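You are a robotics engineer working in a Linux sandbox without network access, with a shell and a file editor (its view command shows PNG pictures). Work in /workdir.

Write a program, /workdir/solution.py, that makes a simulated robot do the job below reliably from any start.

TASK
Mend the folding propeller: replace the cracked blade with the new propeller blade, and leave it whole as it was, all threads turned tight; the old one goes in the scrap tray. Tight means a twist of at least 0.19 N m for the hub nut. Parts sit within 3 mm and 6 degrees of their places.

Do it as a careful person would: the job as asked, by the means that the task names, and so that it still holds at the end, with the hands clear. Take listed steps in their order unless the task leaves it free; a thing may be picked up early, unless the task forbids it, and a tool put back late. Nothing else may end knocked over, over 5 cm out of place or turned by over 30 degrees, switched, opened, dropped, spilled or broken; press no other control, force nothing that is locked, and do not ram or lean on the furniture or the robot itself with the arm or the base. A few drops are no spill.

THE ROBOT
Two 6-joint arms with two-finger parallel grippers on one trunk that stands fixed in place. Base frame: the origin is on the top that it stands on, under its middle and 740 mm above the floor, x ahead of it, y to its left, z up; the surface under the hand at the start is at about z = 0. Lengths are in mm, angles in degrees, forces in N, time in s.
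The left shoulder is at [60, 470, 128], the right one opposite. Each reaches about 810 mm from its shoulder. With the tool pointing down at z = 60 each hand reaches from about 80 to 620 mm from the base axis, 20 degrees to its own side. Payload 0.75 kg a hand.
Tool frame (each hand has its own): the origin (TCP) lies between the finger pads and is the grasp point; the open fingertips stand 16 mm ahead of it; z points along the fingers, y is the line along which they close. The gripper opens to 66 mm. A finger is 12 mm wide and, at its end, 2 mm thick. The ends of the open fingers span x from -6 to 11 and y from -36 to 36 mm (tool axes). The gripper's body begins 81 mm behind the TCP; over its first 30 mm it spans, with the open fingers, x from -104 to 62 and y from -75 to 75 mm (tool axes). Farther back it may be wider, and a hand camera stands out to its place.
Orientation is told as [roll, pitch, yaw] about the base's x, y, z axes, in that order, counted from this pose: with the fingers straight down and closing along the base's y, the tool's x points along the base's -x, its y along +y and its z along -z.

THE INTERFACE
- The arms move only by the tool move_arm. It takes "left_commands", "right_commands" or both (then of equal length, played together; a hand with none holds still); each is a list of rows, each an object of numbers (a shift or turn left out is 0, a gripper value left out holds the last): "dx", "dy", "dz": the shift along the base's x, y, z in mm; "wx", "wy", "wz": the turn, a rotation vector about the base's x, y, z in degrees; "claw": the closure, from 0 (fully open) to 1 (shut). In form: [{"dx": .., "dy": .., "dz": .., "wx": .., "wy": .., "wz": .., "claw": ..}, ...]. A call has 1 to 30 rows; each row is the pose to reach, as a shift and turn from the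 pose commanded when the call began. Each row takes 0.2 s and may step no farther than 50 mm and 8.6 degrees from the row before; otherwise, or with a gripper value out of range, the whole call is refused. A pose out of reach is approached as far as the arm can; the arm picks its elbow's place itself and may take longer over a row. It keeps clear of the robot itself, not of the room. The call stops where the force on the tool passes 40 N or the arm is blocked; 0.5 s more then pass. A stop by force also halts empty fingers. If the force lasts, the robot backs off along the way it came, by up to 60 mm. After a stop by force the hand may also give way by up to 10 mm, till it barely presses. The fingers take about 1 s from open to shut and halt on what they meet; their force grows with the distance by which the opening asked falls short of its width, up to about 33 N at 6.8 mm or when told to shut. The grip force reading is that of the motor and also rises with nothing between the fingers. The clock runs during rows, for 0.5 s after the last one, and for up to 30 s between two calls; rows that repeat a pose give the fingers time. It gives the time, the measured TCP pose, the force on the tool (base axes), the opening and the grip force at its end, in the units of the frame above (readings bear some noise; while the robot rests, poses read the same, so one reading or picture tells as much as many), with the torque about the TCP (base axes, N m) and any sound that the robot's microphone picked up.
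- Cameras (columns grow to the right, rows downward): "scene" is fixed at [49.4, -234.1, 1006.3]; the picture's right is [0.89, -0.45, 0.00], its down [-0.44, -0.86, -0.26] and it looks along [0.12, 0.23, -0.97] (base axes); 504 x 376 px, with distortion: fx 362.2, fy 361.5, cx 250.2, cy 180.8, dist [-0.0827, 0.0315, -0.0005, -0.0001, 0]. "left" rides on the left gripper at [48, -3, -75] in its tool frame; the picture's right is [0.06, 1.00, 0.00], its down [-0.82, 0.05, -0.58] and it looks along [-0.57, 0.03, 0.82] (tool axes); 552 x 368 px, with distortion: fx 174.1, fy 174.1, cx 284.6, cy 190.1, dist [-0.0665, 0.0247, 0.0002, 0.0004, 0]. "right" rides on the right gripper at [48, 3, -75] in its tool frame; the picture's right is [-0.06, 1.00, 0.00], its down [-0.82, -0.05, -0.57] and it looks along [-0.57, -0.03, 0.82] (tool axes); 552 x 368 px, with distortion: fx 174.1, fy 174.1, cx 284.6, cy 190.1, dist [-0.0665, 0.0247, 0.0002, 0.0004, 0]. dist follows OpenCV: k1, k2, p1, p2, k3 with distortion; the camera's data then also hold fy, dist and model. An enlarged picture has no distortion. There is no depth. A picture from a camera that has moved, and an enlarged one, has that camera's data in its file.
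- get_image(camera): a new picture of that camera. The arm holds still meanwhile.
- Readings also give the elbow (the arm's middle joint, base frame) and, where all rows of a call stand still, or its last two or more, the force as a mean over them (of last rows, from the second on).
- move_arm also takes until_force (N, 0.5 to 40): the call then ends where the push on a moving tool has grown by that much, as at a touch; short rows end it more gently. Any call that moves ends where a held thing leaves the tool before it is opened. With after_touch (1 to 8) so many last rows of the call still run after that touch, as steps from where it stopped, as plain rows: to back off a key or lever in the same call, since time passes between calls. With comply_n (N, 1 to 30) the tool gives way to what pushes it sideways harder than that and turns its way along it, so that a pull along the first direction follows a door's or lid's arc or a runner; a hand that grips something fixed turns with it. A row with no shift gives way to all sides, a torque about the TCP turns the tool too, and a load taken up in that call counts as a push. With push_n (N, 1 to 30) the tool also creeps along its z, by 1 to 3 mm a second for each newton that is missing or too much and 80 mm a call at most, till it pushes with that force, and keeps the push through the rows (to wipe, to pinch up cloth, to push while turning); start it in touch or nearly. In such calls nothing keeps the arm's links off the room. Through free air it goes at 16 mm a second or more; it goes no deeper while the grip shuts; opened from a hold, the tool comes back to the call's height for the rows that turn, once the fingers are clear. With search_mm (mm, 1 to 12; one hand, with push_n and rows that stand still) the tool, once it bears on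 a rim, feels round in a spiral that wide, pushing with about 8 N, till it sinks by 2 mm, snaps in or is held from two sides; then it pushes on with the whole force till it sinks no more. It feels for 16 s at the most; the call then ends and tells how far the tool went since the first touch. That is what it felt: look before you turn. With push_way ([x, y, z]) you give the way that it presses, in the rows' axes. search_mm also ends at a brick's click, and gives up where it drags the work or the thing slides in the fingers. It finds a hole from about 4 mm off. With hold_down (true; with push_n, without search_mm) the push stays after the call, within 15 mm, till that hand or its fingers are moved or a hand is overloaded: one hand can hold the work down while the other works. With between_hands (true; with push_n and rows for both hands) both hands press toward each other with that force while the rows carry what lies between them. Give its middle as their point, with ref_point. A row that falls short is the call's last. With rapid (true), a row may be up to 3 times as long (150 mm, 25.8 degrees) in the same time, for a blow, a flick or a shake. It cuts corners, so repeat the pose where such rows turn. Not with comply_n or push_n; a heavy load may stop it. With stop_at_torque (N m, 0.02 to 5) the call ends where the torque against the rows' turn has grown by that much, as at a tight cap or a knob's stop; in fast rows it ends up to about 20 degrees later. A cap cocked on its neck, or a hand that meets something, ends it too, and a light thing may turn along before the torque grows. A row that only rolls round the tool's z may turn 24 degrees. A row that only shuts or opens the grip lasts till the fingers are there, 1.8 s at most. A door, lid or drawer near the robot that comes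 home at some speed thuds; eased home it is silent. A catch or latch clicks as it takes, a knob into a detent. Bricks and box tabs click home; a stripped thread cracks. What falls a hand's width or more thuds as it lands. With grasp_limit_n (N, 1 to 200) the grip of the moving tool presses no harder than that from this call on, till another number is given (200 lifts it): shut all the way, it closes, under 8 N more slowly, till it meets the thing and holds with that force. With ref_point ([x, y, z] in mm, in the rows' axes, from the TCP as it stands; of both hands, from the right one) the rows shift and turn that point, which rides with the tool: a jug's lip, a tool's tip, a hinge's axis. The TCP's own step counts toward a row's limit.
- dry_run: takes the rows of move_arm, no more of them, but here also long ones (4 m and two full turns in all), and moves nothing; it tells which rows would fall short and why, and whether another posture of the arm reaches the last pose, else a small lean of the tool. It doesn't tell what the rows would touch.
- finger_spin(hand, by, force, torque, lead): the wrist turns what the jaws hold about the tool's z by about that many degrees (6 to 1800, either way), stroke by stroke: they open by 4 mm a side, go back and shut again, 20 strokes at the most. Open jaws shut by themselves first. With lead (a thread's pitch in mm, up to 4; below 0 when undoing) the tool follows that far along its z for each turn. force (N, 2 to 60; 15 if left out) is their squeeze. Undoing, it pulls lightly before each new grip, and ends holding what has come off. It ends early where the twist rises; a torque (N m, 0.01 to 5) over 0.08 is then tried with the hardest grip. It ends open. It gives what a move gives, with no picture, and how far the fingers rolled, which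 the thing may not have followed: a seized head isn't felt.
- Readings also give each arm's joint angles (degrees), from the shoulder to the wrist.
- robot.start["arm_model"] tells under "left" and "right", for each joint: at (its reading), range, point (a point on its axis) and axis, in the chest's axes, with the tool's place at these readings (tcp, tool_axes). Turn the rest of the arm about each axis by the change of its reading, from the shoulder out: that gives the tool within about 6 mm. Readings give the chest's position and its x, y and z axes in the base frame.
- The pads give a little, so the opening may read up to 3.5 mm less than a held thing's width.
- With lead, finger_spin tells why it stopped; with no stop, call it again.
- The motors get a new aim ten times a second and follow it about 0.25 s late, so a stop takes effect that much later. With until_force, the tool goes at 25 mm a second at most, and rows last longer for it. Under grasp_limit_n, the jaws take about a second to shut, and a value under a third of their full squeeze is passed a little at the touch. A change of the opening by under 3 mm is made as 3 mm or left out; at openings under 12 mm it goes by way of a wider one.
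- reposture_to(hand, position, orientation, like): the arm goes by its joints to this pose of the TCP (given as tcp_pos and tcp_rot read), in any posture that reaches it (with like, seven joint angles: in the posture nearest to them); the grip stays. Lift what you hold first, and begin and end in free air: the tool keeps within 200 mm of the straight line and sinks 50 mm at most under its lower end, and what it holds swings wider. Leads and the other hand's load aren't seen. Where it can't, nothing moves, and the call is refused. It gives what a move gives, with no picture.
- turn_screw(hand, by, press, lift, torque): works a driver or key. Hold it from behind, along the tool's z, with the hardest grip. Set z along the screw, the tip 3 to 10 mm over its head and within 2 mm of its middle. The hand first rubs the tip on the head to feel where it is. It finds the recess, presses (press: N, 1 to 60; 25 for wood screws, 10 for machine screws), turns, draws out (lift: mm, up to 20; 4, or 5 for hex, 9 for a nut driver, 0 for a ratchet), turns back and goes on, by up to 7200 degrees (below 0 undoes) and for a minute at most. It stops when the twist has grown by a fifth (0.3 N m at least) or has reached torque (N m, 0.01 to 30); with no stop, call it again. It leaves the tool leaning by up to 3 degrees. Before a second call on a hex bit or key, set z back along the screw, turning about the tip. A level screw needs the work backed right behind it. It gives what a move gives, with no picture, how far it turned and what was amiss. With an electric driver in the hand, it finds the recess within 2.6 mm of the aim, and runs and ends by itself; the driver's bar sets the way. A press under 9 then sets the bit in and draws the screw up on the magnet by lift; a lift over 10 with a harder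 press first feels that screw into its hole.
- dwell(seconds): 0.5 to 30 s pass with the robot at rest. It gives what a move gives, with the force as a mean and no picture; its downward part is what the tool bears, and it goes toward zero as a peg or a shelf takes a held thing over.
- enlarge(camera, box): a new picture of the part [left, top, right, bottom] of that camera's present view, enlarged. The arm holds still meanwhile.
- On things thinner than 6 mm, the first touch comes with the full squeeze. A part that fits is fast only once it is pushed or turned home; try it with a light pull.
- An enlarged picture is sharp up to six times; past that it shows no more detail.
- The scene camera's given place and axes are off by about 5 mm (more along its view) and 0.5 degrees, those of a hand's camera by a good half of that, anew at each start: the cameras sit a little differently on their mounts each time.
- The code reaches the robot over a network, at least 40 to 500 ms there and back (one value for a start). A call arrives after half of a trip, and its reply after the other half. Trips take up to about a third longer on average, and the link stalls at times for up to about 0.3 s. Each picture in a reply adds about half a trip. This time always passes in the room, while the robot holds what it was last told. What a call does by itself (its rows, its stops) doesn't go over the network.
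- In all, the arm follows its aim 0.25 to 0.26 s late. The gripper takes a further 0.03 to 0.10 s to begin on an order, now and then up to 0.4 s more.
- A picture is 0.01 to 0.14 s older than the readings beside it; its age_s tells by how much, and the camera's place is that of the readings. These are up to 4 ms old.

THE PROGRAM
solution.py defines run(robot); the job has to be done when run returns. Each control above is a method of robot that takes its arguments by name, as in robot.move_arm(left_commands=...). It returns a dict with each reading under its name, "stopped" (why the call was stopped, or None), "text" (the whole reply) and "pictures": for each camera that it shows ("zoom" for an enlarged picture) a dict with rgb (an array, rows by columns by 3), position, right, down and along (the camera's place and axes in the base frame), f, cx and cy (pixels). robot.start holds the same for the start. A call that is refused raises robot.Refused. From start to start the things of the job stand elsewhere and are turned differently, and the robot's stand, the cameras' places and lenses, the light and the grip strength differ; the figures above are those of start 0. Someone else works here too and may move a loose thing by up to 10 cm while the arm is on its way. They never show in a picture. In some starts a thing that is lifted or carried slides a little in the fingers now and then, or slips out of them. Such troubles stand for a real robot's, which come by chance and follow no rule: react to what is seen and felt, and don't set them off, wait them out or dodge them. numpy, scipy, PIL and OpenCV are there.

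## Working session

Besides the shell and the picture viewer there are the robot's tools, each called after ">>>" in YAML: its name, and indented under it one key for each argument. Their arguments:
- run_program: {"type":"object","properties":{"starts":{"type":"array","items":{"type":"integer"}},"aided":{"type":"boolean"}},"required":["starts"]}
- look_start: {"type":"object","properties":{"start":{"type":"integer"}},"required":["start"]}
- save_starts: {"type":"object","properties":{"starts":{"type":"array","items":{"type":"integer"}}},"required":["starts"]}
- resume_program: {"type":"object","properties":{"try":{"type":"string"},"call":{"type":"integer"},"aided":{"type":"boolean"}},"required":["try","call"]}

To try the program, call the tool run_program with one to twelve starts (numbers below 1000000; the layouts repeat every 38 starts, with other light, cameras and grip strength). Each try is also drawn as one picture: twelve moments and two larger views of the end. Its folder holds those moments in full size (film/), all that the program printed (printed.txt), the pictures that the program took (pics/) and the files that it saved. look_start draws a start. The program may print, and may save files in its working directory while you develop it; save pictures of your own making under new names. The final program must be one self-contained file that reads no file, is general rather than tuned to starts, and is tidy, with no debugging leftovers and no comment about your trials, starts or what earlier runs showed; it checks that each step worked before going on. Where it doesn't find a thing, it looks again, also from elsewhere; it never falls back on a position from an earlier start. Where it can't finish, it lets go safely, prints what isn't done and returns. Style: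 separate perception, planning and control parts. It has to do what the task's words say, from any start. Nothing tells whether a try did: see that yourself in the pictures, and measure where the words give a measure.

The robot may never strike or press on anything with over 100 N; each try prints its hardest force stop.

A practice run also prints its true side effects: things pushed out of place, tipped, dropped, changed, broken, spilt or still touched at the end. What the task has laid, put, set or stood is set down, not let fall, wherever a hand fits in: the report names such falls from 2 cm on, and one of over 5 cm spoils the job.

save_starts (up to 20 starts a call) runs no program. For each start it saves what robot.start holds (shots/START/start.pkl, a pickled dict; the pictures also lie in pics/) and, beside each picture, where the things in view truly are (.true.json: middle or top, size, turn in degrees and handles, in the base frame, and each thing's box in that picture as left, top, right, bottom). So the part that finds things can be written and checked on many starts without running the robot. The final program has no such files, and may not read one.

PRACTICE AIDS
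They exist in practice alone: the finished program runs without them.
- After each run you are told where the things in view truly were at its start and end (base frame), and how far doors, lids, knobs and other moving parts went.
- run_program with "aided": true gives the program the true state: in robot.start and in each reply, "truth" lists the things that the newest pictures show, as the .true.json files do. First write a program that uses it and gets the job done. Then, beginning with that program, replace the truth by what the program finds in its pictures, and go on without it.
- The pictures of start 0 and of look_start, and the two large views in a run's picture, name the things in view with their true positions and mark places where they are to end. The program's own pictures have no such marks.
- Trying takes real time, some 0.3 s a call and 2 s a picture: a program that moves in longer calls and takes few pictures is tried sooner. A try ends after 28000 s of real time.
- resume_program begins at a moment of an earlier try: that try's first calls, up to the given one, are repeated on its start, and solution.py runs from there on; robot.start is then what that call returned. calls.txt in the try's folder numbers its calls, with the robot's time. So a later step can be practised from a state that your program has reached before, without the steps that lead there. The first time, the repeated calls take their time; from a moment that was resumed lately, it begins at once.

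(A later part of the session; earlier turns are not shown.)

```bash
cd /workdir; cat dev/p3*.py dev/p4*.py
```

```text
# ============================================================================
# Perception: finding things
# ============================================================================

WORK_AREA = (230.0, 0.0), 480.0


def find_stand(view, middle, radius, yaws):
    """The stand's pose, found by the blades on it and borne out by its own edges; None if it is not seen."""
    footprints = [carry(seat, BLADE_FOOTPRINT) for seat in BLADE_SEATS]
    guesses = search(view, "orange", "pale table blue dark red", footprints, BLADE_SEAT, middle, radius, yaws)
    found = max((fit([view], STAND, on_table(guess), [15, 15, 3, 1, 1, 4], 14) for _, guess in guesses),
                key=lambda found: found.count)
    log('find stand', [round(g[0], 2) for g in guesses], six(found.pose), found.support, found.count)  #DBG
    return on_table(found.pose) if found.count > 240 else None


def sightings(view, part, middle, radius, allowed, fallen):
    """The fits of a part to a view, near a point. A part that has fallen may lie on anything, and anyhow."""
    levels, ground = [TRAY_FLOOR, REST_HEIGHT] if part.is_blade else [0.0], "table wood red"
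    if fallen:
        levels, ground = [TRAY_FLOOR, REST_HEIGHT, BLADE_SEAT] if part.period else [2.0], other_than(part.material)
    yaws, cell = np.arange(0, part.period or 1, 4.0), 2.5 if part.period else 1.5
    guesses = [(score, shifted(place, -part.sight * Z)) for z in levels
               for score, place in search(view, part.material, ground, [part.footprint], z + part.sight,
                                          middle, radius, yaws, cell, allowed)]
    guesses.sort(key=lambda guess: -guess[0])
    log('find', part.name, [round(g[0], 2) for g in guesses])  #DBG
    guesses = [guess for score, guess in guesses[:4] if score > max(0.3, 0.75 * guesses[0][0])]
    if part.is_blade:
        guesses += [guess @ flat_pose((2 * BLADE_MIDDLE, 0, 0), 180) for guess in guesses]
    fits = [part.fit([view], guess, [8, 8, 4, 1, 1, 5], 8) for guess in guesses]
    if fallen and not any(found.support > 0.88 for found in fits):
        fits += [part.fit([view], guess, [10, 10, 15 if part.period else 3, 10, 15, 6], 12) for guess in guesses]
    if fallen and part.toppled is not None:
        fits += [part.fit([view], on_table(guess) @ flat_pose((0, 0, 0), yaw) @ part.toppled, [8, 8, 2, 2, 2, 20], 8)
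                 for guess in guesses for yaw in ([0] if part.period else range(0, 360, 45))]
    for f in fits: f.support > 0.35 and log('   fit', six(f.pose), tilt_of(f.pose), f.support, f.count)  #DBG
    return [found for found in fits if found.support > (0.4 if part.period else 0.62)]


def find_tray(view, middle, radius):
    """The scrap tray's pose, with x along it; None unless a side and an end of it are seen."""
    cell, half, yaws = 4.0, 33, np.arange(0, 180, 3.0)
    maps, points = top_view(view, TRAY_RIM - 4, middle, radius + half * cell, cell)
    evidence = (maps["red"] - maps["table"]).astype(np.float32)
    scores = np.array([cv2.matchTemplate(evidence, inside.astype(np.float32), cv2.TM_CCORR) / inside.sum()
                       for inside in stencils([slab(230, 100, [0])], yaws, half, cell)])
    k, row, column = np.unravel_index(scores.argmax(), scores.shape)
    guess = on_table(flat_pose(points[row + half, column + half], yaws[k]))
    found = fit([view], TRAY, guess, [10, 10, 2, 1, 1, 4], 14)
    log('tray', scores.max(), six(guess), six(found.pose), found.support, found.count, found.doubt); keep('tray', view, (TRAY, found.pose))  #DBG
    if scores.max() < 0.15 or found.support < 0.4 or found.doubt[:2].max() > 4:
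        return None
    return on_table(found.pose)


def blemish(view, place):
    """The share of a blade's outer half that is not plain orange; None if too little of it is in view."""
    spots = np.array([(x, y, 1) for x in np.arange(70, 150, 0.5)
                      for y in np.linspace(-0.7, 0.7, 25) * np.interp(x, *np.array(BLADE_SECTIONS).T[:2])])
    pixels = view.pixels(carry(place, spots))
    rgb = view.lookup(view.image, pixels)
    kinds = colours(rgb)
    seen = view.shows(pixels) & (kinds["dark"] < 0.5)
    if seen.mean() < 0.6:
        return None
    red = chroma(rgb[seen])[0]
    return float(np.mean(red < 0.72 * np.median(red)))


def uprightness(views, place):
    """From the side, a blade's wing is level with its root's underside: above 0 if that is so, below if upside down."""
    upright, flipped = (fit(views, shape, place, [8, 8, 8, 6, 6, 5], 12) for shape in (BLADE, INVERTED_BLADE))
    log('uprightness', upright.support, upright.count, flipped.support, flipped.count); keep('side', views[-1], (BLADE, upright.pose) if upright.count > flipped.count else (INVERTED_BLADE, flipped.pose)); truth('propeller')  #DBG
    return (upright.count - flipped.count) / max(upright.count, flipped.count, 100)


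class Room:
    """A map of the table: where it is bare, and where something tall may stand."""

    CELL = 5.0

    def __init__(self, views, stand, columns):
        layers, points = zip(*[top_view(view, 0, *WORK_AREA, self.CELL) for view in views])
        self.corner, self.columns = points[0][0, 0, :2], columns

        def seen(kinds):
            found = np.max([maps[kind] for maps in layers for kind in kinds.split()], 0) > 0.4
            return cv2.morphologyEx(found.astype(np.uint8), cv2.MORPH_CLOSE, disc(1))

        on_stand = np.all(np.abs(carry(inverse(stand), points[0])[..., :2]) < STAND_BODY.max(0)[:2], -1)
        low = cv2.morphologyEx(seen("table red wood orange") | on_stand, cv2.MORPH_OPEN, disc(3))
        self.bare, self.depth = (cv2.distanceTransform(layer, cv2.DIST_L2, 5) * self.CELL
                                 for layer in (seen("table") & ~on_stand, 1 - low))

    def cells(self, points):
        return np.round((points[..., :2] - self.corner) / self.CELL).astype(int)

    def lookup(self, layer, points):
        cells = np.clip(self.cells(points), 0, len(layer) - 1)
        return layer[cells[..., 0], cells[..., 1]]

    def space(self, points):
        """How far the table is bare round each point."""
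        return self.lookup(self.bare, points)

    def is_low(self, points):
        return self.lookup(self.depth, points) < 10

    def relief(self, bodies):
        """A map of how high these convex bodies reach."""
        layer = np.zeros_like(self.bare)
        for body in sorted(bodies, key=lambda body: body[:, 2].max()):
            cv2.fillConvexPoly(layer, cv2.convexHull(self.cells(body)[:, ::-1].astype(np.int32)), body[:, 2].max())
        return layer

    def clash(self, relief, points):
        """How deep the points reach into the things of a relief."""
        tops = self.lookup(relief, points)
        return float(np.max(np.where(tops > 0, np.maximum(tops - points[..., 2], 0), 0)))

    def into_robot(self, points, wide=False):
        """How deep the points reach into the robot's own columns, or into a wide berth round them."""
        return max(0.0, *(radius + wide * berth - np.linalg.norm(points[..., :2] - middle[:2], axis=-1).min()
                          for middle, radius, berth in self.columns))

    def intrusion(self, points):
        """How deep the points reach into the robot's own columns, or over things that may be tall."""
        depth = self.lookup(self.depth, points) - 0.25 * points[..., 2]
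        return float(max(depth.max(), 2 * self.into_robot(points, wide=True)))


class Bench:
    """What is known of the table and of the things on it."""

    def __init__(self):
        self.stand = self.tray = self.room = None
        self.good, self.cracked, self.new = map(blade, ("good blade", "cracked blade", "new blade"))
        self.bar, self.nut, self.spinner = hub_parts()
        self.parts = self.good, self.cracked, self.new, self.bar, self.nut, self.spinner

    def mount(self, part, height=None):
        """Notes that a part is on its pin or shaft: seated, or else at this height."""
        part.pose = self.stand @ (part.seat if height is None else at_height(part.seat, height))
        part.mounted = True

    def landmarks(self):
        """The stand's shape, with the parts that are on it."""
        return PLATE + MOTOR + [part.shape[0].at(inverse(self.stand) @ part.pose, 0.25) for part in self.parts
                                if part.mounted and part.period]

    def others(self, part):
        return [other for other in self.parts if other is not part and other.pose is not None]

    def space(self, points, part):
        """How far it is from each point to the nearest thing on the table, this part aside."""
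        space = self.room.space(points)
        for other in self.others(part):
            spans = points[:, None, :2] - carry(other.pose, other.footprint)[:, :2]
            space = np.minimum(space, np.linalg.norm(spans, axis=-1).min(1))
        return space

    def relief(self, part):
        """A map of how high the job's things reach, this part aside."""
        things = [(self.stand, STAND_BLOCKS)] + [(other.pose, other.bodies) for other in self.others(part)]
        if self.tray is not None:
            things.append((self.tray, TRAY_WALLS))
        return self.room.relief([carry(place, body) for place, bodies in things for body in bodies])

    def without_its_like(self, view, part):
        for other in self.others(part):
            if other.material == part.material:
                view = view.without(carry(other.pose, other.points), 4)
        return view

    def find(self, view, part, middle, radius, fallen=False):
        """A part's pose in a view, leaving out the things that it could be mixed up with."""
        view = self.without_its_like(view, part)
        if not fallen:
            view = view.without(carry(self.stand, STAND_BODY), 0)
        elif part.material == "pale":
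            view = view.without(carry(self.stand, STAND_BLOCKS[0]), 2)
        fits = sightings(view, part, middle, radius, None if part.is_blade else self.room.is_low, fallen)
        if not fits:
            keep('find', view); truth(part.name.split()[-1])  #DBG
            return None
        relief = self.relief(part)

        def rating(found):
            points = carry(found.pose, part.points)
            flat = part.period and not part.on_side(found.pose)
            underside = carry(found.pose, part.footprint)[:, 2].mean() if flat else points[:, 2].min()
            afloat = fallen and underside > self.room.lookup(relief, points).max() + 6
            return found.support ** 2 * found.count * (0.4 if afloat else 1.0)

        keep('find', view, (part.shape, max(fits, key=rating).pose)); truth(part.name.split()[-1])  #DBG
        return max(fits, key=rating).pose


def in_tray(tray, place):
    """Whether a blade at this pose lies within the tray's walls."""
    inside = np.abs(carry(inverse(tray) @ place, BLADE_FOOTPRINT)).max(0)
    return bool(np.all(inside < TRAY_BODY.max(0)))

# ============================================================================
# Control: the arms
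# ============================================================================

JOINT_PLAY = np.array([0.17, 1.1, 0.5, 0.17, 0.3, 0.27])
JOINT_SAG = np.array([0.0, -1.1, -0.4, 0.0, 0.0, 0.0])
JOINT_ERROR = np.array([1.0, 1.5, 1.5, 3.0, 3.0, 3.0])
STRAIGHT_ELBOW, BENT_ELBOW, EASY_BENDS = 13.0, 50.0, (10.0, 80.0, 0.0, 90.0)
FULL_OPENING, BEARING_FORCE = 66.0, 14.0
ROW_KEYS = ("dx", "dy", "dz", "wx", "wy", "wz")
ROW_SHIFT, ROW_TURN, ROW_COUNT = 49.0, 8.5, 30


class Trouble(Exception):
    """A step did not work."""


class Chain:
    """An arm's kinematics, from the robot's own description."""

    def __init__(self, model, chest):
        self.used = [k for k, axis in enumerate(model["axis"]) if norm(axis) > 0.5]
        self.at = np.array(model["at"])[self.used]
        self.low, self.high = np.array(model["range"], float)[self.used].T
        self.low[2] = STRAIGHT_ELBOW
        self.points = np.array(model["point"])[self.used] + chest
        self.axes = unit(np.array(model["axis"])[self.used])
        axes = Rotation.from_matrix(np.array(model["tool_axes"]).T).as_matrix()
        self.tool = pose(np.array(model["tcp"]) + chest, axes)
        self.shoulder = self.points[1]

    def forward(self, joints):
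        """The tool's pose and its change for one degree of each joint."""
        link, points, axes = np.eye(4), [], []
        for point, axis, rotation in zip(self.points, self.axes, turn(self.axes * (joints - self.at)[:, None])):
            points.append(carry(link, point))
            axes.append(link[:3, :3] @ axis)
            link = link @ pose(point - rotation @ point, rotation)
        tool, axes = link @ self.tool, np.array(axes)
        return tool, np.vstack([np.radians(np.cross(axes, tool[:3, 3] - points).T), axes.T])

    def solve(self, goal, joints):
        """The joint angles for a pose, from a nearby posture; None where it is out of reach."""
        for _ in range(40):
            joints = np.clip(joints, self.low, self.high)
            tool, slopes = self.forward(joints)
            miss = gap(goal, tool)
            if norm(miss) < 0.003:
                return joints
            step = np.linalg.solve(slopes.T @ slopes + 1e-4 * np.eye(6), slopes.T @ miss)
            joints = joints + step / max(1.0, np.abs(step).max() / 15)
        return None

    def reach(self, goal):
        """The joint angles for a pose, wherever the arm is now; None where it is out of reach."""
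        swing = wrap(bearing(goal[:3, 3] - self.shoulder) - bearing(self.tool[:3, 3] - self.shoulder))
        twist = wrap(yaw_of(goal) - yaw_of(self.tool) - swing)
        return self.solve(goal, wrap(np.r_[self.at[0] + swing * self.axes[0, 2], EASY_BENDS,
                                           self.at[5] + twist * self.axes[5, 2]]))


class Link:
    """The robot and its newest readings."""

    def __init__(self, robot):
        self.robot, self.readings = robot, robot.start
        self.gains = {camera: camera_gain(picture) for camera, picture in robot.start["pictures"].items()}

    def call(self, name, **arguments):
        try:
            reply = getattr(self.robot, name)(**arguments)
        except self.robot.Refused as refusal:
            raise Trouble(f"{name} was refused: {refusal}") from refusal
        if "left_tcp_pos" in reply:
            self.readings = reply
        return reply

    def look(self, camera):
        return View(self.call("get_image", camera=camera)["pictures"][camera], self.gains[camera])

    def look_closer(self, camera, wide, points):
        """An enlarged view of the part of a wide view that holds these points."""
        spots = wide.pixels(np.asarray(points, float))
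        low, high = spots.min(0), spots.max(0)
        half = wide.size / 2 * np.clip(((high - low) / wide.size).max(), 1 / 6, 0.9)
        middle = np.clip((low + high) / 2, half, wide.size - half)
        box = [int(v) for v in (*(middle - half), *(middle + half))]
        view = View(self.call("enlarge", camera=camera, box=box)["pictures"]["zoom"], self.gains[camera])
        view.camera = wide.camera
        return view


class Arm:
    """Moves one hand by its true pose, allowing for the joints' play and for the errors of their readings."""

    def __init__(self, link, side):
        self.link, self.side = link, side
        self.sign = 1 if side == "left" else -1
        self.chain = Chain(link.readings["arm_model"][side], np.array(link.readings["chest position"]))
        self.sag, self.joint_error, self.tool_error = JOINT_SAG, np.zeros(6), np.zeros(6)
        self.aim = self.mount = None

    def reading(self, name):
        return self.link.readings[f"{self.side}_{name}"]

    @property
    def read_pose(self):
        rotation = Rotation.from_euler("xyz", self.reading("tcp_rot"), degrees=True).as_matrix()
        return pose(self.reading("tcp_pos"), rotation @ FINGERS_DOWN)

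    @property
    def joints(self):
        rough = np.array(self.reading("joint angles"))[self.chain.used]
        fine = self.chain.solve(self.read_pose, rough)
        return rough if fine is None else fine

    @property
    def pose(self):
        return stepped(self.chain.forward(self.joints + self.joint_error)[0], self.tool_error)

    @property
    def opening(self):
        return self.reading("gripper_width")

    def bears(self):
        """Whether the tool presses down on something, harder than the joints' friction accounts for."""
        return self.reading("force")[2] > BEARING_FORCE

    def set_true_pose(self, true):
        """Takes a measured pose of the tool as the truth, and puts the readings' error down to the joints."""
        joints = self.joints
        tool, slopes = self.chain.forward(joints)
        scale = np.array([2.0, 2.0, 2.0, 0.3, 0.3, 0.3])
        slopes = slopes / scale[:, None]
        self.joint_error = np.linalg.solve(slopes.T @ slopes + np.diag(JOINT_ERROR ** -2.0),
                                           slopes.T @ (gap(true, tool) / scale))
        self.tool_error = gap(true, self.chain.forward(joints + self.joint_error)[0])

    def joints_along(self, poses):
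        """The joint readings at which the tool is truly at these poses."""
        joints, path = self.joints + self.joint_error, []
        for goal in poses:
            joints = self.chain.solve(stepped(goal, -self.tool_error), joints)
            if joints is None:
                raise Trouble(f"the {self.side} hand cannot reach {np.round(goal[:3, 3])}")
            path.append(joints - self.joint_error)
        return path

    def anchor(self):
        """Commands outright the aim that keeps the hand where it is, so that the aim is known from here on.

        An arm that is stretched nearly straight is bent first, since it could not be steered from there."""
        joints, posture = self.joints + self.sag, np.array(self.reading("joint angles"))
        if joints[2] < STRAIGHT_ELBOW + 6:
            joints = joints + (BENT_ELBOW - joints[2]) * np.array([0, -0.56, 1, 0, -0.44, 0])
        self.aim, posture[self.chain.used] = self.chain.forward(joints)[0], joints
        angles = Rotation.from_matrix(self.aim[:3, :3] @ FINGERS_DOWN).as_euler("xyz", degrees=True)
        self.link.call("reposture_to", hand=self.side, position=self.aim[:3, 3].tolist(),
                       orientation=angles.tolist(), like=posture.tolist())

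    def row(self, aim, opening=None):
        row = dict(zip(ROW_KEYS, map(float, gap(aim, self.aim))))
        return row if opening is None else {**row, "claw": float(1 - min(opening / FULL_OPENING, 1))}

    def send(self, aims, openings=None, **options):
        """Commands these poses, and these openings of the jaws, one a row."""
        rows = [self.row(*step) for step in zip(aims, openings or [None] * len(aims))]
        reply = self.link.call("move_arm", **{f"{self.side}_commands": rows}, **options)
        if reply["stopped"] or "out of reach" in reply["text"]:
            self.anchor()
            raise Trouble(f"the {self.side} arm did not get there: {reply['stopped'] or 'out of reach'}")
        self.aim = aims[-1]

    def play(self, path, free=True):
        """Follows a path of joint readings. Each joint's aim leads it by its play, in the way it has to go.

        A free move, one that touches nothing, also shows how far the joints sag under their aims."""
        start = previous = self.joints
        aimed = self.chain.solve(self.aim, start)
        lead, aims = np.zeros(6) if aimed is None else aimed - start - self.sag, []
        for joints in path:
            limit = np.maximum(JOINT_PLAY, np.abs(lead) * (lead * (joints - previous) >= 0))
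            lead = np.clip(lead + (joints - previous) * JOINT_PLAY / 0.04, -limit, limit)
            aims.append(self.chain.forward(joints + self.sag + lead)[0])
            previous = joints
        aims = line_through([self.aim, *aims], ROW_SHIFT, ROW_TURN)[1:]
        for piece in np.array_split(aims, int(np.ceil(len(aims) / ROW_COUNT))):
            self.send(piece)
        if free:
            now = self.joints
            lead = lead + previous - now
            slid = (np.abs(now - start) > 0.25) & (np.abs(previous - start) > 0.1) & (lead * (now - start) > 0)
            limit = JOINT_PLAY * np.where(slid, 1.15, 2.0)
            sag = self.sag + lead - np.clip(lead, -limit, limit)
            if np.abs(sag - JOINT_SAG).max() > 3:
                self.anchor()
                raise Trouble(f"the {self.side} arm is held back")
            self.sag = sag

    def move(self, *goals, pace=25.0, free=True):
        """Goes through the poses in straight lines, at pace mm a row, and eases into the last one."""
        poses = line_through([self.pose, *goals], pace, min(6.0, pace / 2))
        poses.insert(-1, stepped(poses[-1], gap(poses[-2], poses[-1]) / 4))
        self.play(self.joints_along(poses[1:]), free)

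    def settle(self, goal, within=0.6, point=(0, 0, 16), angle=0.6, tries=6):
        """Nudges the joints till a point of the tool is where the goal has it. Tells whether it got there."""
        point = pose(point)
        allowed = np.array([within, within, 1.5 * within, angle, angle, angle])
        for attempt in range(tries + 1):
            now = self.pose
            miss = gap(goal @ point, now @ point) / allowed
            if max(norm(miss[:2]), abs(miss[2]), norm(miss[3:5]), abs(miss[5])) < 1:
                return True
            if attempt == tries or (self.bears() and miss[2] < 0.5):
                return False
            joints = self.joints
            slopes = self.chain.forward(joints + self.joint_error)[1]
            slopes[:3] += np.radians(np.cross(slopes[3:].T, now[:3, :3] @ point[:3, 3]).T)
            self.play([joints + fewest_joints(slopes / allowed[:, None], miss)])

    def touch_down(self, goal):
        """Sinks from just above a pose till the tool bears on something. Gives the pose that it then aims for."""
        for height in np.arange(9, -6, -2.0):
            pressing = shifted(goal, height * Z)
            self.move(pressing, pace=2, free=False)
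            st(self, f'press {height}')  #DBG
            if self.bears():
                break
        return pressing

    def slack_aim(self, goal=None):
        """The aim that lies in the middle of the joints' play, with the tool at the goal or where it is."""
        joints = self.joints if goal is None else self.joints_along([goal])[0]
        return self.chain.forward(joints + self.sag)[0]

    def open_to(self, opening):
        self.send([self.aim], [opening])

    def shut(self, force=200):
        self.send([self.aim] * 2, [0.0] * 2, grasp_limit_n=force)

    def look(self):
        view = self.link.look(self.side)
        if self.mount is None:
            self.mount = inverse(self.read_pose) @ view.camera
        view.camera = self.pose @ self.mount
        return view

    def hide_fingers(self, view):
        for edge in finger_edges(max(self.opening, 0.0)):
            spots = view.pixels(carry(view.camera @ inverse(self.mount), edge))
            far = [spots[k] + 900 * unit(spots[k] - spots[j]) for k, j in ((0, 1), (-1, -2))]
            view.hide(np.vstack([spots, far]), margin=1 + view.focal[0] / 300)

    def fit_fingers(self):
        """Where the fingers seem to be in the hand's own view, which tells how the camera sits on the hand."""
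        wide, edges = self.look(), finger_edges(self.opening)
        views = [wide, self.link.look_closer(self.side, wide, carry(self.pose, np.vstack(edges)))]
        views, shape = [view.within(self.pose) for view in views], [Contour(e, "dark", "light", 0.7) for e in edges]
        fits = [fit(views, shape, pose(), [4, 4, 4, 0.3, 0.3, 0.3], 8, start=pose((0, y, z)))
                for y, z in ((0, 0), *product((-4, 4), (-6, 6)))]
        found = max(fits, key=lambda found: found.support); log('mount', gap(found.pose, pose()), found.support, found.count); keep('mount', views[1], (shape, found.pose))  #DBG
        return max(fits, key=lambda found: found.support)


def fewest_joints(slopes, miss):
    """A joint step that takes most of the miss away and stirs as few joints as it can: each may stick or jump."""
    scatter = np.sum((slopes * np.array([0.07, 0.15, 0.13, 0.07, 0.09, 0.09])) ** 2, 0)
    best_cost, best = np.inf, None
    for choice in range(1, 64):
        used = [k for k in range(6) if choice >> k & 1]
        step = np.zeros(6)
        step[used] = np.linalg.lstsq(slopes[:, used], miss, rcond=None)[0]
        cost = norm(slopes @ step - miss) ** 2 + 0.5 * scatter[used].sum() + 0.02 * norm(step) ** 2
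        if cost < best_cost:
            best_cost, best = cost, step
    return best
```

```bash
cd /workdir; cat dev/p5*.py; cat dev/p7*.py
```

```text
# ============================================================================
# Planning: which hand takes a part and how, by which way, and to where
# ============================================================================

CARRY_HEIGHT, EASY_REACH, MAST_BERTH, MOST_EFFORT = 135.0, 440.0, 190.0, 15.0
PAD, FINGERTIP = np.array([3.5, 0.0, 14.0]), np.array([4.0, 0.0, 16.0])
HAND_OUTLINE = np.array([(x, side * y, -81.0) for side in (1, -1) for x, y in
                         [(-104, 0), (-98, 35), (-55, 62), (-25, 75), (25, 75), (62, 45), (80, 0)]])
WRIST_OUTLINE = np.vstack([HAND_OUTLINE, ring(45, -230, count=6)])
# Sections of a finger: its z in the tool, its ends in x, and its thickness.
FINGER_SECTIONS = [(16, -1, 9, 2), (6, -5, 10, 8), (-4, -8, 12, 14), (-24, -14, 16, 22), (-50, -20, 20, 32)]
# A round part that is let go at this tilt rocks onto its base.
ROCKING_TILT = 24.0
# A blade that is to be turned over is taken at the first slant, and stood on its tip at the second.
ROOT_SLANT, PAST_UPRIGHT = 20.0, 15.0
# Where a part may be set down, in the stand's frame.
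PARKING_XS, PARKING_YS = (*range(-150, -80, 15), *range(90, 220, 15)), range(-240, 241, 20)


def hand_points(opening):
    """Points on the fingers, at this opening, and on the gripper's body."""
    fingers = [(x, side * (opening / 2 + out), z) for z, *ends, thick in FINGER_SECTIONS
               for x in ends for out in (0, thick) for side in (1, -1)]
    return np.vstack([fingers, HAND_OUTLINE])


def joint_strain(joints):
    """How near the ends of its joints' ranges an arm is: 0 at ease, infinite out of reach."""
    if joints is None:
        return np.inf
    return (max(55 - joints[2], 0) ** 2 / 100 + max(25 - joints[4], 0) ** 2 / 20
            + max(abs(joints[5]) - 120, 0) ** 2 / 200)


def strain(arm, tool):
    return joint_strain(arm.chain.reach(tool))


def effort(arm, tool):
    """The strain at a pose and above it."""
    return (strain(arm, tool) + strain(arm, at_height(tool, CARRY_HEIGHT))) / 2


def within_reach(arm, tool):
    """The pose itself or, near the end of the arm's reach, that pose with the fingers leaning outward."""
    axis = unit(np.cross(tool[:3, 3] - arm.chain.shoulder, Z))
    for lean in range(0, 31, 3):
        leaning = stepped(tool, np.r_[0, 0, 0, lean * axis])
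        joints = arm.chain.reach(leaning)
        if joints is not None and joints[2] > 18:
            return leaning
    return tool


def facing(part, place, yaw):
    """Of the poses in which a part looks the same, the one nearest to this yaw; on its side, the one with y level."""
    if part.on_side(place) and not part.period:
        return pose(place[:3, 3], turn(bearing(place[:3, 2]) * Z) @ turn(tilt_of(place) * Y))
    twist = yaw - yaw_of(place)
    return place @ flat_pose((0, 0, 0), twist - (wrap(twist, part.period) if part.period else 0))


def grips(part):
    """The tool's poses on a part, each with a price.

    A blade may be taken from either end. Blades, and round parts on the table, may be taken at a slant. A part
    on its side is taken with the tool leaning towards its top, an inverted blade by the middle of its root."""
    if part.on_side(part.pose):
        middle, tilt = min(part.points[:, 2].max() / 2, 14.0) * Z, tilt_of(part.pose)
        half = (tilt - ROCKING_TILT) / 2
        return [(price, pose(middle, turn((lean - tilt) * Y)) @ tool_pose((0, 0, 0), flip) @ pose(3 * Z - PAD))
                for price, lean, flip in ((0, half - 5, 0), (0, half + 5, 180), (60, 0, 0), (60, 0, 180))]
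    if part.inverted:
        return [(0, pose(ROOT_MIDDLE, turn(-ROOT_SLANT * Y)) @ tool_pose((1.5, 0, -0.5), flip) @ pose(-PAD))
                for flip in (0, 180)]
    if part.is_blade:
        ways = [(flip / 180 + slant / 5, flip, slant) for flip in (0, 180) for slant in (0, 8, 15)]
    else:
        ways = [(0, 0, 0)] if part.mounted or part.period else [(0, 0, 0), (20, 0, 24), (20, 0, -24)]
    return [(price, tool_pose(part.grip) @ pose(PAD, turn(flip * Z) @ turn(-slant * Y)) @ pose(-PAD))
            for price, flip, slant in ways]


def clash(bench, relief, tool, opening):
    """How deep the hand would reach into the job's things or into the robot itself."""
    points = carry(tool, hand_points(opening))
    return bench.room.clash(relief, points) + 3 * bench.room.into_robot(points)


def crowding(bench, part, tool):
    """How much room the hand and its open fingers lack round a part on the table."""
    feet = np.array([(0, side * (part.width / 2 + out), 16) for side in (-1, 1) for out in (14, 26)])
    lack = np.maximum(5 - bench.space(carry(tool, feet), part), 0).sum()
    return lack + bench.room.intrusion(carry(tool, HAND_OUTLINE)) / 4


def plan_grip(arms, bench, part, places):
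    """The arm and the grip that most easily take a part and, if they can, bring it to one of the places.

    Also gives the part's pose as that grip counts it. Of equally good arms, the first is chosen."""
    options, relief = [], bench.relief(part)
    for rank, arm in enumerate(arms):
        yaw = yaw_of(bench.stand) + arm.home_yaw
        for twist in (0,) if part.mounted or part.is_blade else range(-135, 181, 45):
            start = facing(part, part.pose, yaw + twist)
            for price, grip in grips(part):
                tool = start @ grip
                price += effort(arm, tool) + (0 if part.is_blade else 3 * rank + abs(twist) / 15)
                if not part.mounted:
                    price += crowding(bench, part, tool) + 3 * clash(bench, relief, tool, part.width + 20)
                price += min([MOST_EFFORT] + [effort(arm, facing(part, place, yaw) @ grip) for place in places])
                options.append((price, arm, grip, start))
    price, arm, grip, start = min(options, key=lambda option: option[0])
    log('grip', part.name, arm.side, six(grip), six(start), price)  #DBG
    if np.isinf(price):
        raise Trouble(f"no hand can reach the {part.name}")
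    return arm, grip, start


def plan_route(arm, room, start, goal, load):
    """The price and the waypoints of the clearest level way between two poses; load is in the tool's frame."""
    first, last = arm.chain.reach(start), arm.chain.reach(goal)
    if first is None or last is None:
        return np.inf, [goal]
    midway = arm.chain.forward((first + last) / 2)[0][:3, :3]
    if norm(gap(goal, start)[3:]) < 120:
        midway = stepped(start, gap(goal, start) / 2)[:3, :3]
    a, b = start[:3, 3], goal[:3, 3]
    outline, options = np.vstack([HAND_OUTLINE, load]), []
    for corner in ((a + b) / 2, np.r_[a[0], b[1:]], np.r_[b[0], a[1], b[2]]):
        for route in ([pose(corner, midway), goal],
                      [pose(a, midway), pose(a, goal[:3, :3]), pose(corner, goal[:3, :3]), goal],
                      [pose(corner, start[:3, :3]), pose(b, start[:3, :3]), pose(b, midway), goal]):
            line = line_through([start, *route], 20, 8)
            price = len(line) / 10 + room.intrusion(np.vstack([carry(tool, outline) for tool in line]))
            options.append((price + max(strain(arm, tool) for tool in [*line[::4], *route]), route))
    return min(options, key=lambda option: option[0])


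def poking(arm, bench, relief, point):
    """The price and the pose of the tool with the tips of its shut fingers at this point."""
    yaw = yaw_of(bench.stand) + arm.home_yaw
    tools = [(abs(twist) / 45, tool_pose(point, yaw + twist) @ pose(-FINGERTIP)) for twist in range(-135, 181, 45)]
    options = [(price + 3 * clash(bench, relief, tool, 0) + effort(arm, tool), tool) for price, tool in tools]
    return min(options, key=lambda option: option[0])


def plan_drag(arm, bench, part):
    """The tool's pose with its shut fingers on a flat part, and the shift that draws the part out into the open."""
    relief, ends = bench.relief(part), (45, 130) if part.is_blade else (-13, 13)
    pokes = [poking(arm, bench, relief, carry(part.pose, (x, 0, part.sight))) for x in np.linspace(*ends, 4)]
    tool = min(pokes, key=lambda poke: 3 * poke[0] - abs((inverse(bench.stand) @ poke[1])[0, 3]))[1]
    outline = carry(part.pose, part.footprint)

    def price(shift):
        blocked = sum(bench.room.lookup(relief, outline + share * shift).mean() + clash(
            bench, relief, shifted(tool, share * shift), 0) for share in (0.25, 0.5, 0.75, 1.0))
        return blocked + strain(arm, shifted(tool, shift)) - np.minimum(bench.space(outline + shift, part), 35).mean()

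    shift = min(ring(60, 0, count=16), key=price)
    log('drag', six(tool), shift)  #DBG
    return tool, shift


def plan_topple(arm, bench, part):
    """The tool's pose with its shut fingers beside a flat part that stands on edge, and the shift that fells it."""
    relief, middle = bench.relief(part), carry(part.pose, part.points.mean(0))
    across = unit(part.pose[:3, 2] * (1, 1, 0))
    pushes = [(poking(arm, bench, relief, middle - 22 * way + 6 * Z)[1], 36 * way) for way in (across, -across)]

    def price(push):
        tool, shift = push
        hindrance = clash(bench, relief, tool, 0) + clash(bench, relief, shifted(tool, shift), 0)
        return 3 * hindrance - min(bench.space((middle + shift)[None], part)[0], 35)

    log('topple', six(min(pushes, key=price)[0]), min(pushes, key=price)[1])  #DBG
    return min(pushes, key=price)


def plan_side_views(arm, bench, part):
    """The tool's poses from which its camera sees a loose blade's sides, the best one first."""
    relief, target = bench.relief(part), carry(part.pose, 50 * X)
    tools = [within_reach(arm, tool_pose((*target[:2], CARRY_HEIGHT), yaw_of(part.pose) + side) @ pose(back * X))
             for side in (90, -90) for back in (100, 70)]

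    def price(tool):
        hidden = bench.room.clash(relief, np.linspace(target, (tool @ arm.mount)[:3, 3], 40)[2:])
        return strain(arm, tool) + hidden + bench.room.intrusion(carry(tool, HAND_OUTLINE))

    return sorted((tool for tool in tools if price(tool) < np.inf), key=price)


def turnover(grip):
    """The tool's way that turns a blade over its tip, which stays at the origin; the root ends on the x axis."""
    def root(angle, rise=0.0):
        return turn(angle * Y) @ Z * BLADE_LENGTH + ROOT_MIDDLE + rise * Z

    grip = pose(-ROOT_MIDDLE) @ grip
    swing = [pose(root(PAST_UPRIGHT, 20), turn(angle * Y)) for angle in np.linspace(0, 90 + PAST_UPRIGHT, 8)]
    descent = [pose(root(angle), turn(lean * Y))
               for angle, lean in np.linspace((PAST_UPRIGHT, 90 + PAST_UPRIGHT), (90, ROOT_SLANT), 8)]
    return [place @ grip for place in swing], [place @ grip for place in descent]


def plan_turnover(arm, bench):
    """The tool's swing and descent that turn its load over on the bare table, and the pose in which it then lies."""
    part, relief = arm.load, bench.relief(arm.load)
    swing, descent = turnover(inverse(arm.held))
    spine, spots = np.outer(np.linspace(-10, BLADE_LENGTH, 9), X), []
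    for x, y, yaw in product(PARKING_XS[::2], PARKING_YS[::2], range(0, 360, 30)):
        middle = bench.stand @ flat_pose((x, y, 0), yaw)
        tip = middle @ pose(-BLADE_MIDDLE * X)
        if bench.space(carry(tip, spine), part).min() > 25:
            spots.append((norm(gap(middle, arm.pose)[:2]) / 40, tip))
    best, best_price = None, 100.0
    for price, tip in sorted(spots, key=lambda spot: spot[0]):
        joints = arm.chain.reach(tip @ swing[0])
        for tool in (tip @ tool for tool in swing + descent):
            if joints is None or price > best_price:
                break
            joints = arm.chain.solve(tool, joints)
            room = clash(bench, relief, tool, part.width) + bench.room.intrusion(carry(tool, WRIST_OUTLINE))
            price += (joint_strain(joints) + room) / 4
        if joints is not None and price < best_price:
            best, best_price = tip, price
    if best is None:
        raise Trouble(f"there is no room to turn the {part.name} over")
    log('turnover', six(best), best_price, len(spots))  #DBG
    return [best @ tool for tool in swing], [best @ tool for tool in descent], best @ flat_pose(BLADE_LENGTH * X, 180)


def resting_poses(arm):
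    """The poses about a point on the table in which an arm can leave its load.

    A part that it took lying on its side is brought so near upright that it rocks onto its base, or else is laid
    down again another way round."""
    part, slant = arm.load, 180 - tilt_of(arm.held)
    if part.period or slant < 30:
        return [flat_pose((0, 0, 0), yaw_of(tool_pose((0, 0, 0), arm.home_yaw) @ arm.held))]
    if slant > tilt_of(part.toppled) - 15:
        outward = bearing(arm.pose[:3, 3] - arm.chain.shoulder)
        return [flat_pose((0, 0, 0), outward + yaw) @ part.toppled for yaw in (135, 180, 225)]
    tipped = pose(part.width / 2 * np.sin(np.radians(ROCKING_TILT)) * Z, turn(ROCKING_TILT * Y))
    return [flat_pose((0, 0, 0), yaw) @ tipped for yaw in range(0, 360, 45)]


def plan_parking(arm, taker, bench):
    """A pose for an arm's load on the bare table: near the stand, clear of the rest, and easy for the taker."""
    part, grip, relief = arm.load, inverse(arm.held), bench.relief(arm.load)
    spine = np.outer(np.linspace(*np.sort(part.points[:, 0])[[0, -1]] + (13, -13), 7), X)
    parked = [other.pose[:2, 3] for other in bench.others(part) if not other.mounted]
    options = []
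    for x, y, resting in product(PARKING_XS, PARKING_YS, resting_poses(arm)):
        place = bench.stand @ shifted(resting, (x, y, 0))
        space = bench.space(carry(place, spine), part).min()
        if space > 35 and all(norm(place[:2, 3] - other) > 78 for other in parked):
            swept = np.vstack([carry(tool, HAND_OUTLINE) for tool in line_through([arm.pose, place @ grip], 20, 8)])
            stretch = max(norm(gap(place, pose(taker.chain.shoulder))[:2]) - EASY_REACH, 0)
            cramp = max(48 - space, 0) / 2 + max(MAST_BERTH - norm(place[:2, 3]), 0) / 5
            price = np.hypot(x, y) / 20 + cramp + stretch / 10 + bench.room.intrusion(swept)
            options.append((price + 3 * clash(bench, relief, place @ grip, part.width + 16), place))
    options = [(price + effort(arm, place @ grip), place) for price, place in options]
    price, place = min(options, key=lambda option: option[0], default=(np.inf, None))
    if np.isinf(price):
        raise Trouble(f"there is no room to put the {part.name} down")
    log('parking', part.name, six(inverse(bench.stand) @ place), six(place)[:2], price)  #DBG
    return place


def tray_places(tray):
    """The two poses in which a blade lies along the middle of the tray."""
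    return [tray @ flat_pose(TRAY_FLOOR * Z, yaw) @ pose(-BLADE_MIDDLE * X) for yaw in (0, 180)]


# ============================================================================
# The job
# ============================================================================

LOOKOUTS = [(200, 150, 230), (200, 380, 230)]


class Job:
    def __init__(self, robot):
        self.link, self.bench = Link(robot), Bench()
        self.hands = [Hand(self.link, side, self.bench) for side in ("left", "right")]
        self.fitter, self.nut_is_undone = None, False

    def use(self, hand):
        """Clears the table of the other hand."""
        for other in self.hands:
            if other is not hand:
                other.retire()
        return hand

    def nearest(self, place):
        return min(self.hands, key=lambda hand: norm(hand.chain.shoulder - place[:3, 3]) - 20 * hand.sign)

    def hunt(self, what, finder, hands=None):
        """Looks for a thing with the scene camera, and then with the hands from several places."""
        self.use(None)
        found = finder(self.link.look("scene"))
        for hand in hands or self.hands:
            for x, y, z in LOOKOUTS:
                if found is None:
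                    self.use(hand).travel(tool_pose((x, y * hand.sign, z), hand.home_yaw))
                    found = finder(hand.past_load(hand.see()[0]))
        if found is None:
            raise Trouble(f"the {what} is not to be seen")
        return found

    def survey(self):
        bench, seats = self.bench, BLADE_SEATS
        for hand in self.hands:
            hand.anchor()
            hand.open_to(FULL_OPENING)
        self.use(None)
        self.link.call("dwell", seconds=0.5)
        for hand in self.hands:
            hand.look()
        scene = self.link.look("scene")
        keep('scene', scene)  #DBG
        bench.stand = self.hunt("stand", lambda view: find_stand(view, *WORK_AREA, np.arange(-88, 90, 4.0)))
        bench.good.seat, bench.cracked.seat = seats
        self.fitter = self.nearest(bench.stand)
        for part, z in ((bench.bar, BAR_SEAT), (bench.nut, NUT_SEAT), (bench.spinner, NUT_SEAT)):
            part.seat = flat_pose((0, 0, z), self.fitter.home_yaw)
        for part in (bench.good, bench.cracked, bench.bar, bench.nut, bench.spinner):
            bench.mount(part)
        views, marks = [scene], np.zeros(2)
        for hand in sorted(self.hands, key=lambda hand: hand is self.fitter):
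            self.use(hand).gauge_camera()
            hand.travel(hand.over_stand(0, 70 * hand.sign, SURVEY_HEIGHT))
            view = hand.see()[0]
            guess = find_stand(view, bench.stand[:3, 3], 60, yaw_of(bench.stand) + np.arange(-10, 11, 2.0))
            hand.take_bearing([view], bench.stand if guess is None else guess)
            hand.take_bearing([view])
            views.append(view)
            for k, seat in enumerate(seats):
                place = bench.stand @ seat
                close = self.link.look_closer(hand.side, view, carry(place, WING_BODY[4:].reshape(-1, 3)))
                hand.hide_fingers(close)
                mark = blemish(close, place)
                log('blemish', k, mark); keep(f'wing{k}', close, ([], place))  #DBG
                marks[k] += mark or 0.0
        bad = int(np.argmax(marks))
        bench.good.seat, bench.cracked.seat, bench.new.seat = seats[1 - bad], seats[bad], seats[bad]
        bench.mount(bench.good)
        bench.mount(bench.cracked)
        columns = [(np.zeros(3), 42.0, 3.0)] + [(hand.chain.shoulder, 55.0, 40.0) for hand in self.hands]
        bench.room = Room(views, bench.stand, columns)
        cv2.imwrite('room.png', np.hstack([bench.room.bare * 3, bench.room.depth * 3]).clip(0, 255).astype(np.uint8))  #DBG

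    def holder(self, part):
        return next((hand for hand in self.hands if hand.load is part), None)

    def locate(self, part):
        """Finds a part whose place is in doubt: on its seat, near where it was, or anywhere on the table."""
        bench = self.bench
        part.mounted = False
        if part.pose is not None:
            if norm(gap(part.pose, bench.stand @ part.seat)[:2]) < 25:
                part.lost = part.fallen = not self.use(self.fitter).look_on_stand(part)
                if part.mounted:
                    return
            try:
                return self.use(self.nearest(part.pose)).look_over(part)
            except Trouble as trouble:
                print(f"Looking further: {trouble}.")
        part.pose = self.hunt(part.name, lambda view: bench.find(view, part, *WORK_AREA))
        self.use(self.nearest(part.pose)).look_over(part)

    def pick_up(self, part, places):
        bench = self.bench
        if part.lost or part.pose is None:
            self.locate(part)
        if part.period and part.on_side(part.pose):
            hand = self.use(self.nearest(part.pose))
            return hand.drag(part, *plan_topple(hand, bench, part))
        if part.fallen and part in (bench.good, bench.new):
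            self.use(self.nearest(part.pose)).see_which_way_up(part)
        hands = sorted(self.hands, key=lambda hand: hand is not self.fitter)
        hand, grip, part.pose = plan_grip(hands, bench, part, places)
        part.seat = facing(part, part.seat, hand.home_yaw)
        may_drag = part is bench.bar or (part.is_blade and part.fallen)
        self.use(hand)
        if part is bench.nut and not self.nut_is_undone:
            hand.unscrew()
            hand.close_on(part)
            hand.lift_off()
            self.nut_is_undone = True
        elif part.mounted:
            hand.take_from_stand(part, grip)
        elif may_drag and clash(bench, bench.relief(part), part.pose @ grip, part.width + 20) > 3:
            hand.drag(part, *plan_drag(hand, bench, part))
        else:
            hand.take_from_table(part, grip)

    def take(self, part, places=()):
        """Gives a hand that holds a part and can bring it to one of the places.

        Where the hand that reaches the part cannot, it sets the part down for the other one."""
        for _ in range(14):
            hand = self.holder(part)
            if hand is None:
                self.pick_up(part, places)
            elif part.inverted:
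                self.use(hand).turn_over()
            elif hand.holds_askew():
                self.use(hand).put_down(plan_parking(hand, hand, self.bench))
                part.lost = part.fallen = True
            elif not places or hand.can_bring([facing(part, place, hand.home_yaw) for place in places]):
                return self.use(hand)
            else:
                other = next(other for other in self.hands if other is not hand)
                self.use(hand).put_down(plan_parking(hand, other, self.bench))
        raise Trouble(f"no hand has got the {part.name}")

    def set_aside(self, part):
        hand = self.take(part)
        hand.put_down(plan_parking(hand, self.fitter, self.bench))

    def find_tray(self):
        self.bench.tray = self.hunt("scrap tray", lambda view: find_tray(view, *WORK_AREA), self.hands[::-1])

    def scrap(self):
        bench, part = self.bench, self.bench.cracked
        if not self.holder(part):
            self.find_tray()
        hand = self.take(part, tray_places(bench.tray))
        for _ in range(4):
            was, bench.tray = bench.tray, self.use(hand).spot_tray()
            if bench.tray is None:
                self.find_tray()
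            elif norm(gap(bench.tray, was)[:2]) < 40:
                break
        hand.put_down(min(tray_places(bench.tray), key=lambda place: norm(gap(place, hand.load_pose)[3:])))
        part.lost = True
        hand.open_to(FULL_OPENING)
        hand.travel(at_height(part.pose @ pose(-30 * X) @ inverse(hand.held), CARRY_HEIGHT + 30))
        view = hand.see()[0]
        tray, found = find_tray(view, bench.tray[:3, 3], 130), part.fit([view], part.pose, [5, 5, 3, 2, 2, 3], 10)
        log('in tray', six(found.pose), gap(found.pose, part.pose), found.support, found.count); keep('intray', view, (part.shape, found.pose))  #DBG
        if tray is None or found.support < 0.4 or not in_tray(tray, found.pose):
            raise Trouble("the cracked blade is not seen in the tray")
        bench.tray, part.pose, part.lost = tray, found.pose, False

    def fit_part(self, part, height, push, slack):
        """Puts a part on the stand at this height. push: how far the aim may go beyond; slack: the miss allowed."""
        hand = self.take(part, [self.bench.stand @ part.seat])
        hand.slide_on()
        hand.press_home(height, push, slack)
        hand.release()
        hand.check_seat(part, height, slack)

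    def check_good_blade(self):
        """Puts the good blade back if it has been knocked off its seat."""
        good = self.bench.good
        if good.lost:
            self.locate(good)
        if not good.mounted:
            self.fit_part(good, BLADE_SEAT, 5, 7.0)

    def steps(self):
        bench = self.bench
        return [("look the propeller over", self.survey),
                ("take the spinner off", lambda: self.set_aside(bench.spinner)),
                ("take the hub nut off", lambda: self.set_aside(bench.nut)),
                ("take the clamp bar off", lambda: self.set_aside(bench.bar)),
                ("put the cracked blade in the scrap tray", self.scrap),
                ("fit the new blade", lambda: self.fit_part(bench.new, BLADE_SEAT, 5, 7.0)),
                ("keep the good blade in its place", self.check_good_blade),
                ("fit the clamp bar", lambda: self.fit_part(bench.bar, BAR_SEAT, 8, 1.5)),
                ("start the hub nut", lambda: self.fit_part(bench.nut, THREAD_START, 5, 2.0)),
                ("turn the hub nut tight", lambda: self.use(self.fitter).screw_tight()),
                ("press the spinner on", lambda: self.fit_part(bench.spinner, NUT_SEAT, 20, 1.5))]

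    def attempt(self, name, step):
        """Tries a step a few times. Tells whether it worked."""
        for _ in range(7):
            try:
                step()
                return True
            except Trouble as trouble:
                print(f"Could not {name}: {trouble}.")
                log('TROUBLE', trouble, _T[0]); truth('')  #DBG
                self.bench.good.lost = True
            for hand in self.hands:
                try:
                    hand.come_free()
                except Trouble as trouble:
                    print(f"While backing away: {trouble}.")
        return False

    def let_go(self):
        for hand in self.hands:
            if hand.load:
                self.use(hand).put_down(plan_parking(hand, hand, self.bench))

    def run(self):
        steps = self.steps()
        log('=====', steps[0][0], _T[0])  #DBG
        while steps and self.attempt(*steps[0]):
            steps.pop(0)
            log('=====', steps[0][0] if steps else 'end', _T[0])  #DBG
        self.attempt("let go", self.let_go)
        self.attempt("clear the hands", lambda: self.use(None))
        print("Not done: " + "; ".join(name for name, _ in steps) + "." if steps else "The propeller is mended.")


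def run(robot):
    robot = Rec(robot)  #DBG
    Job(robot).run()
```

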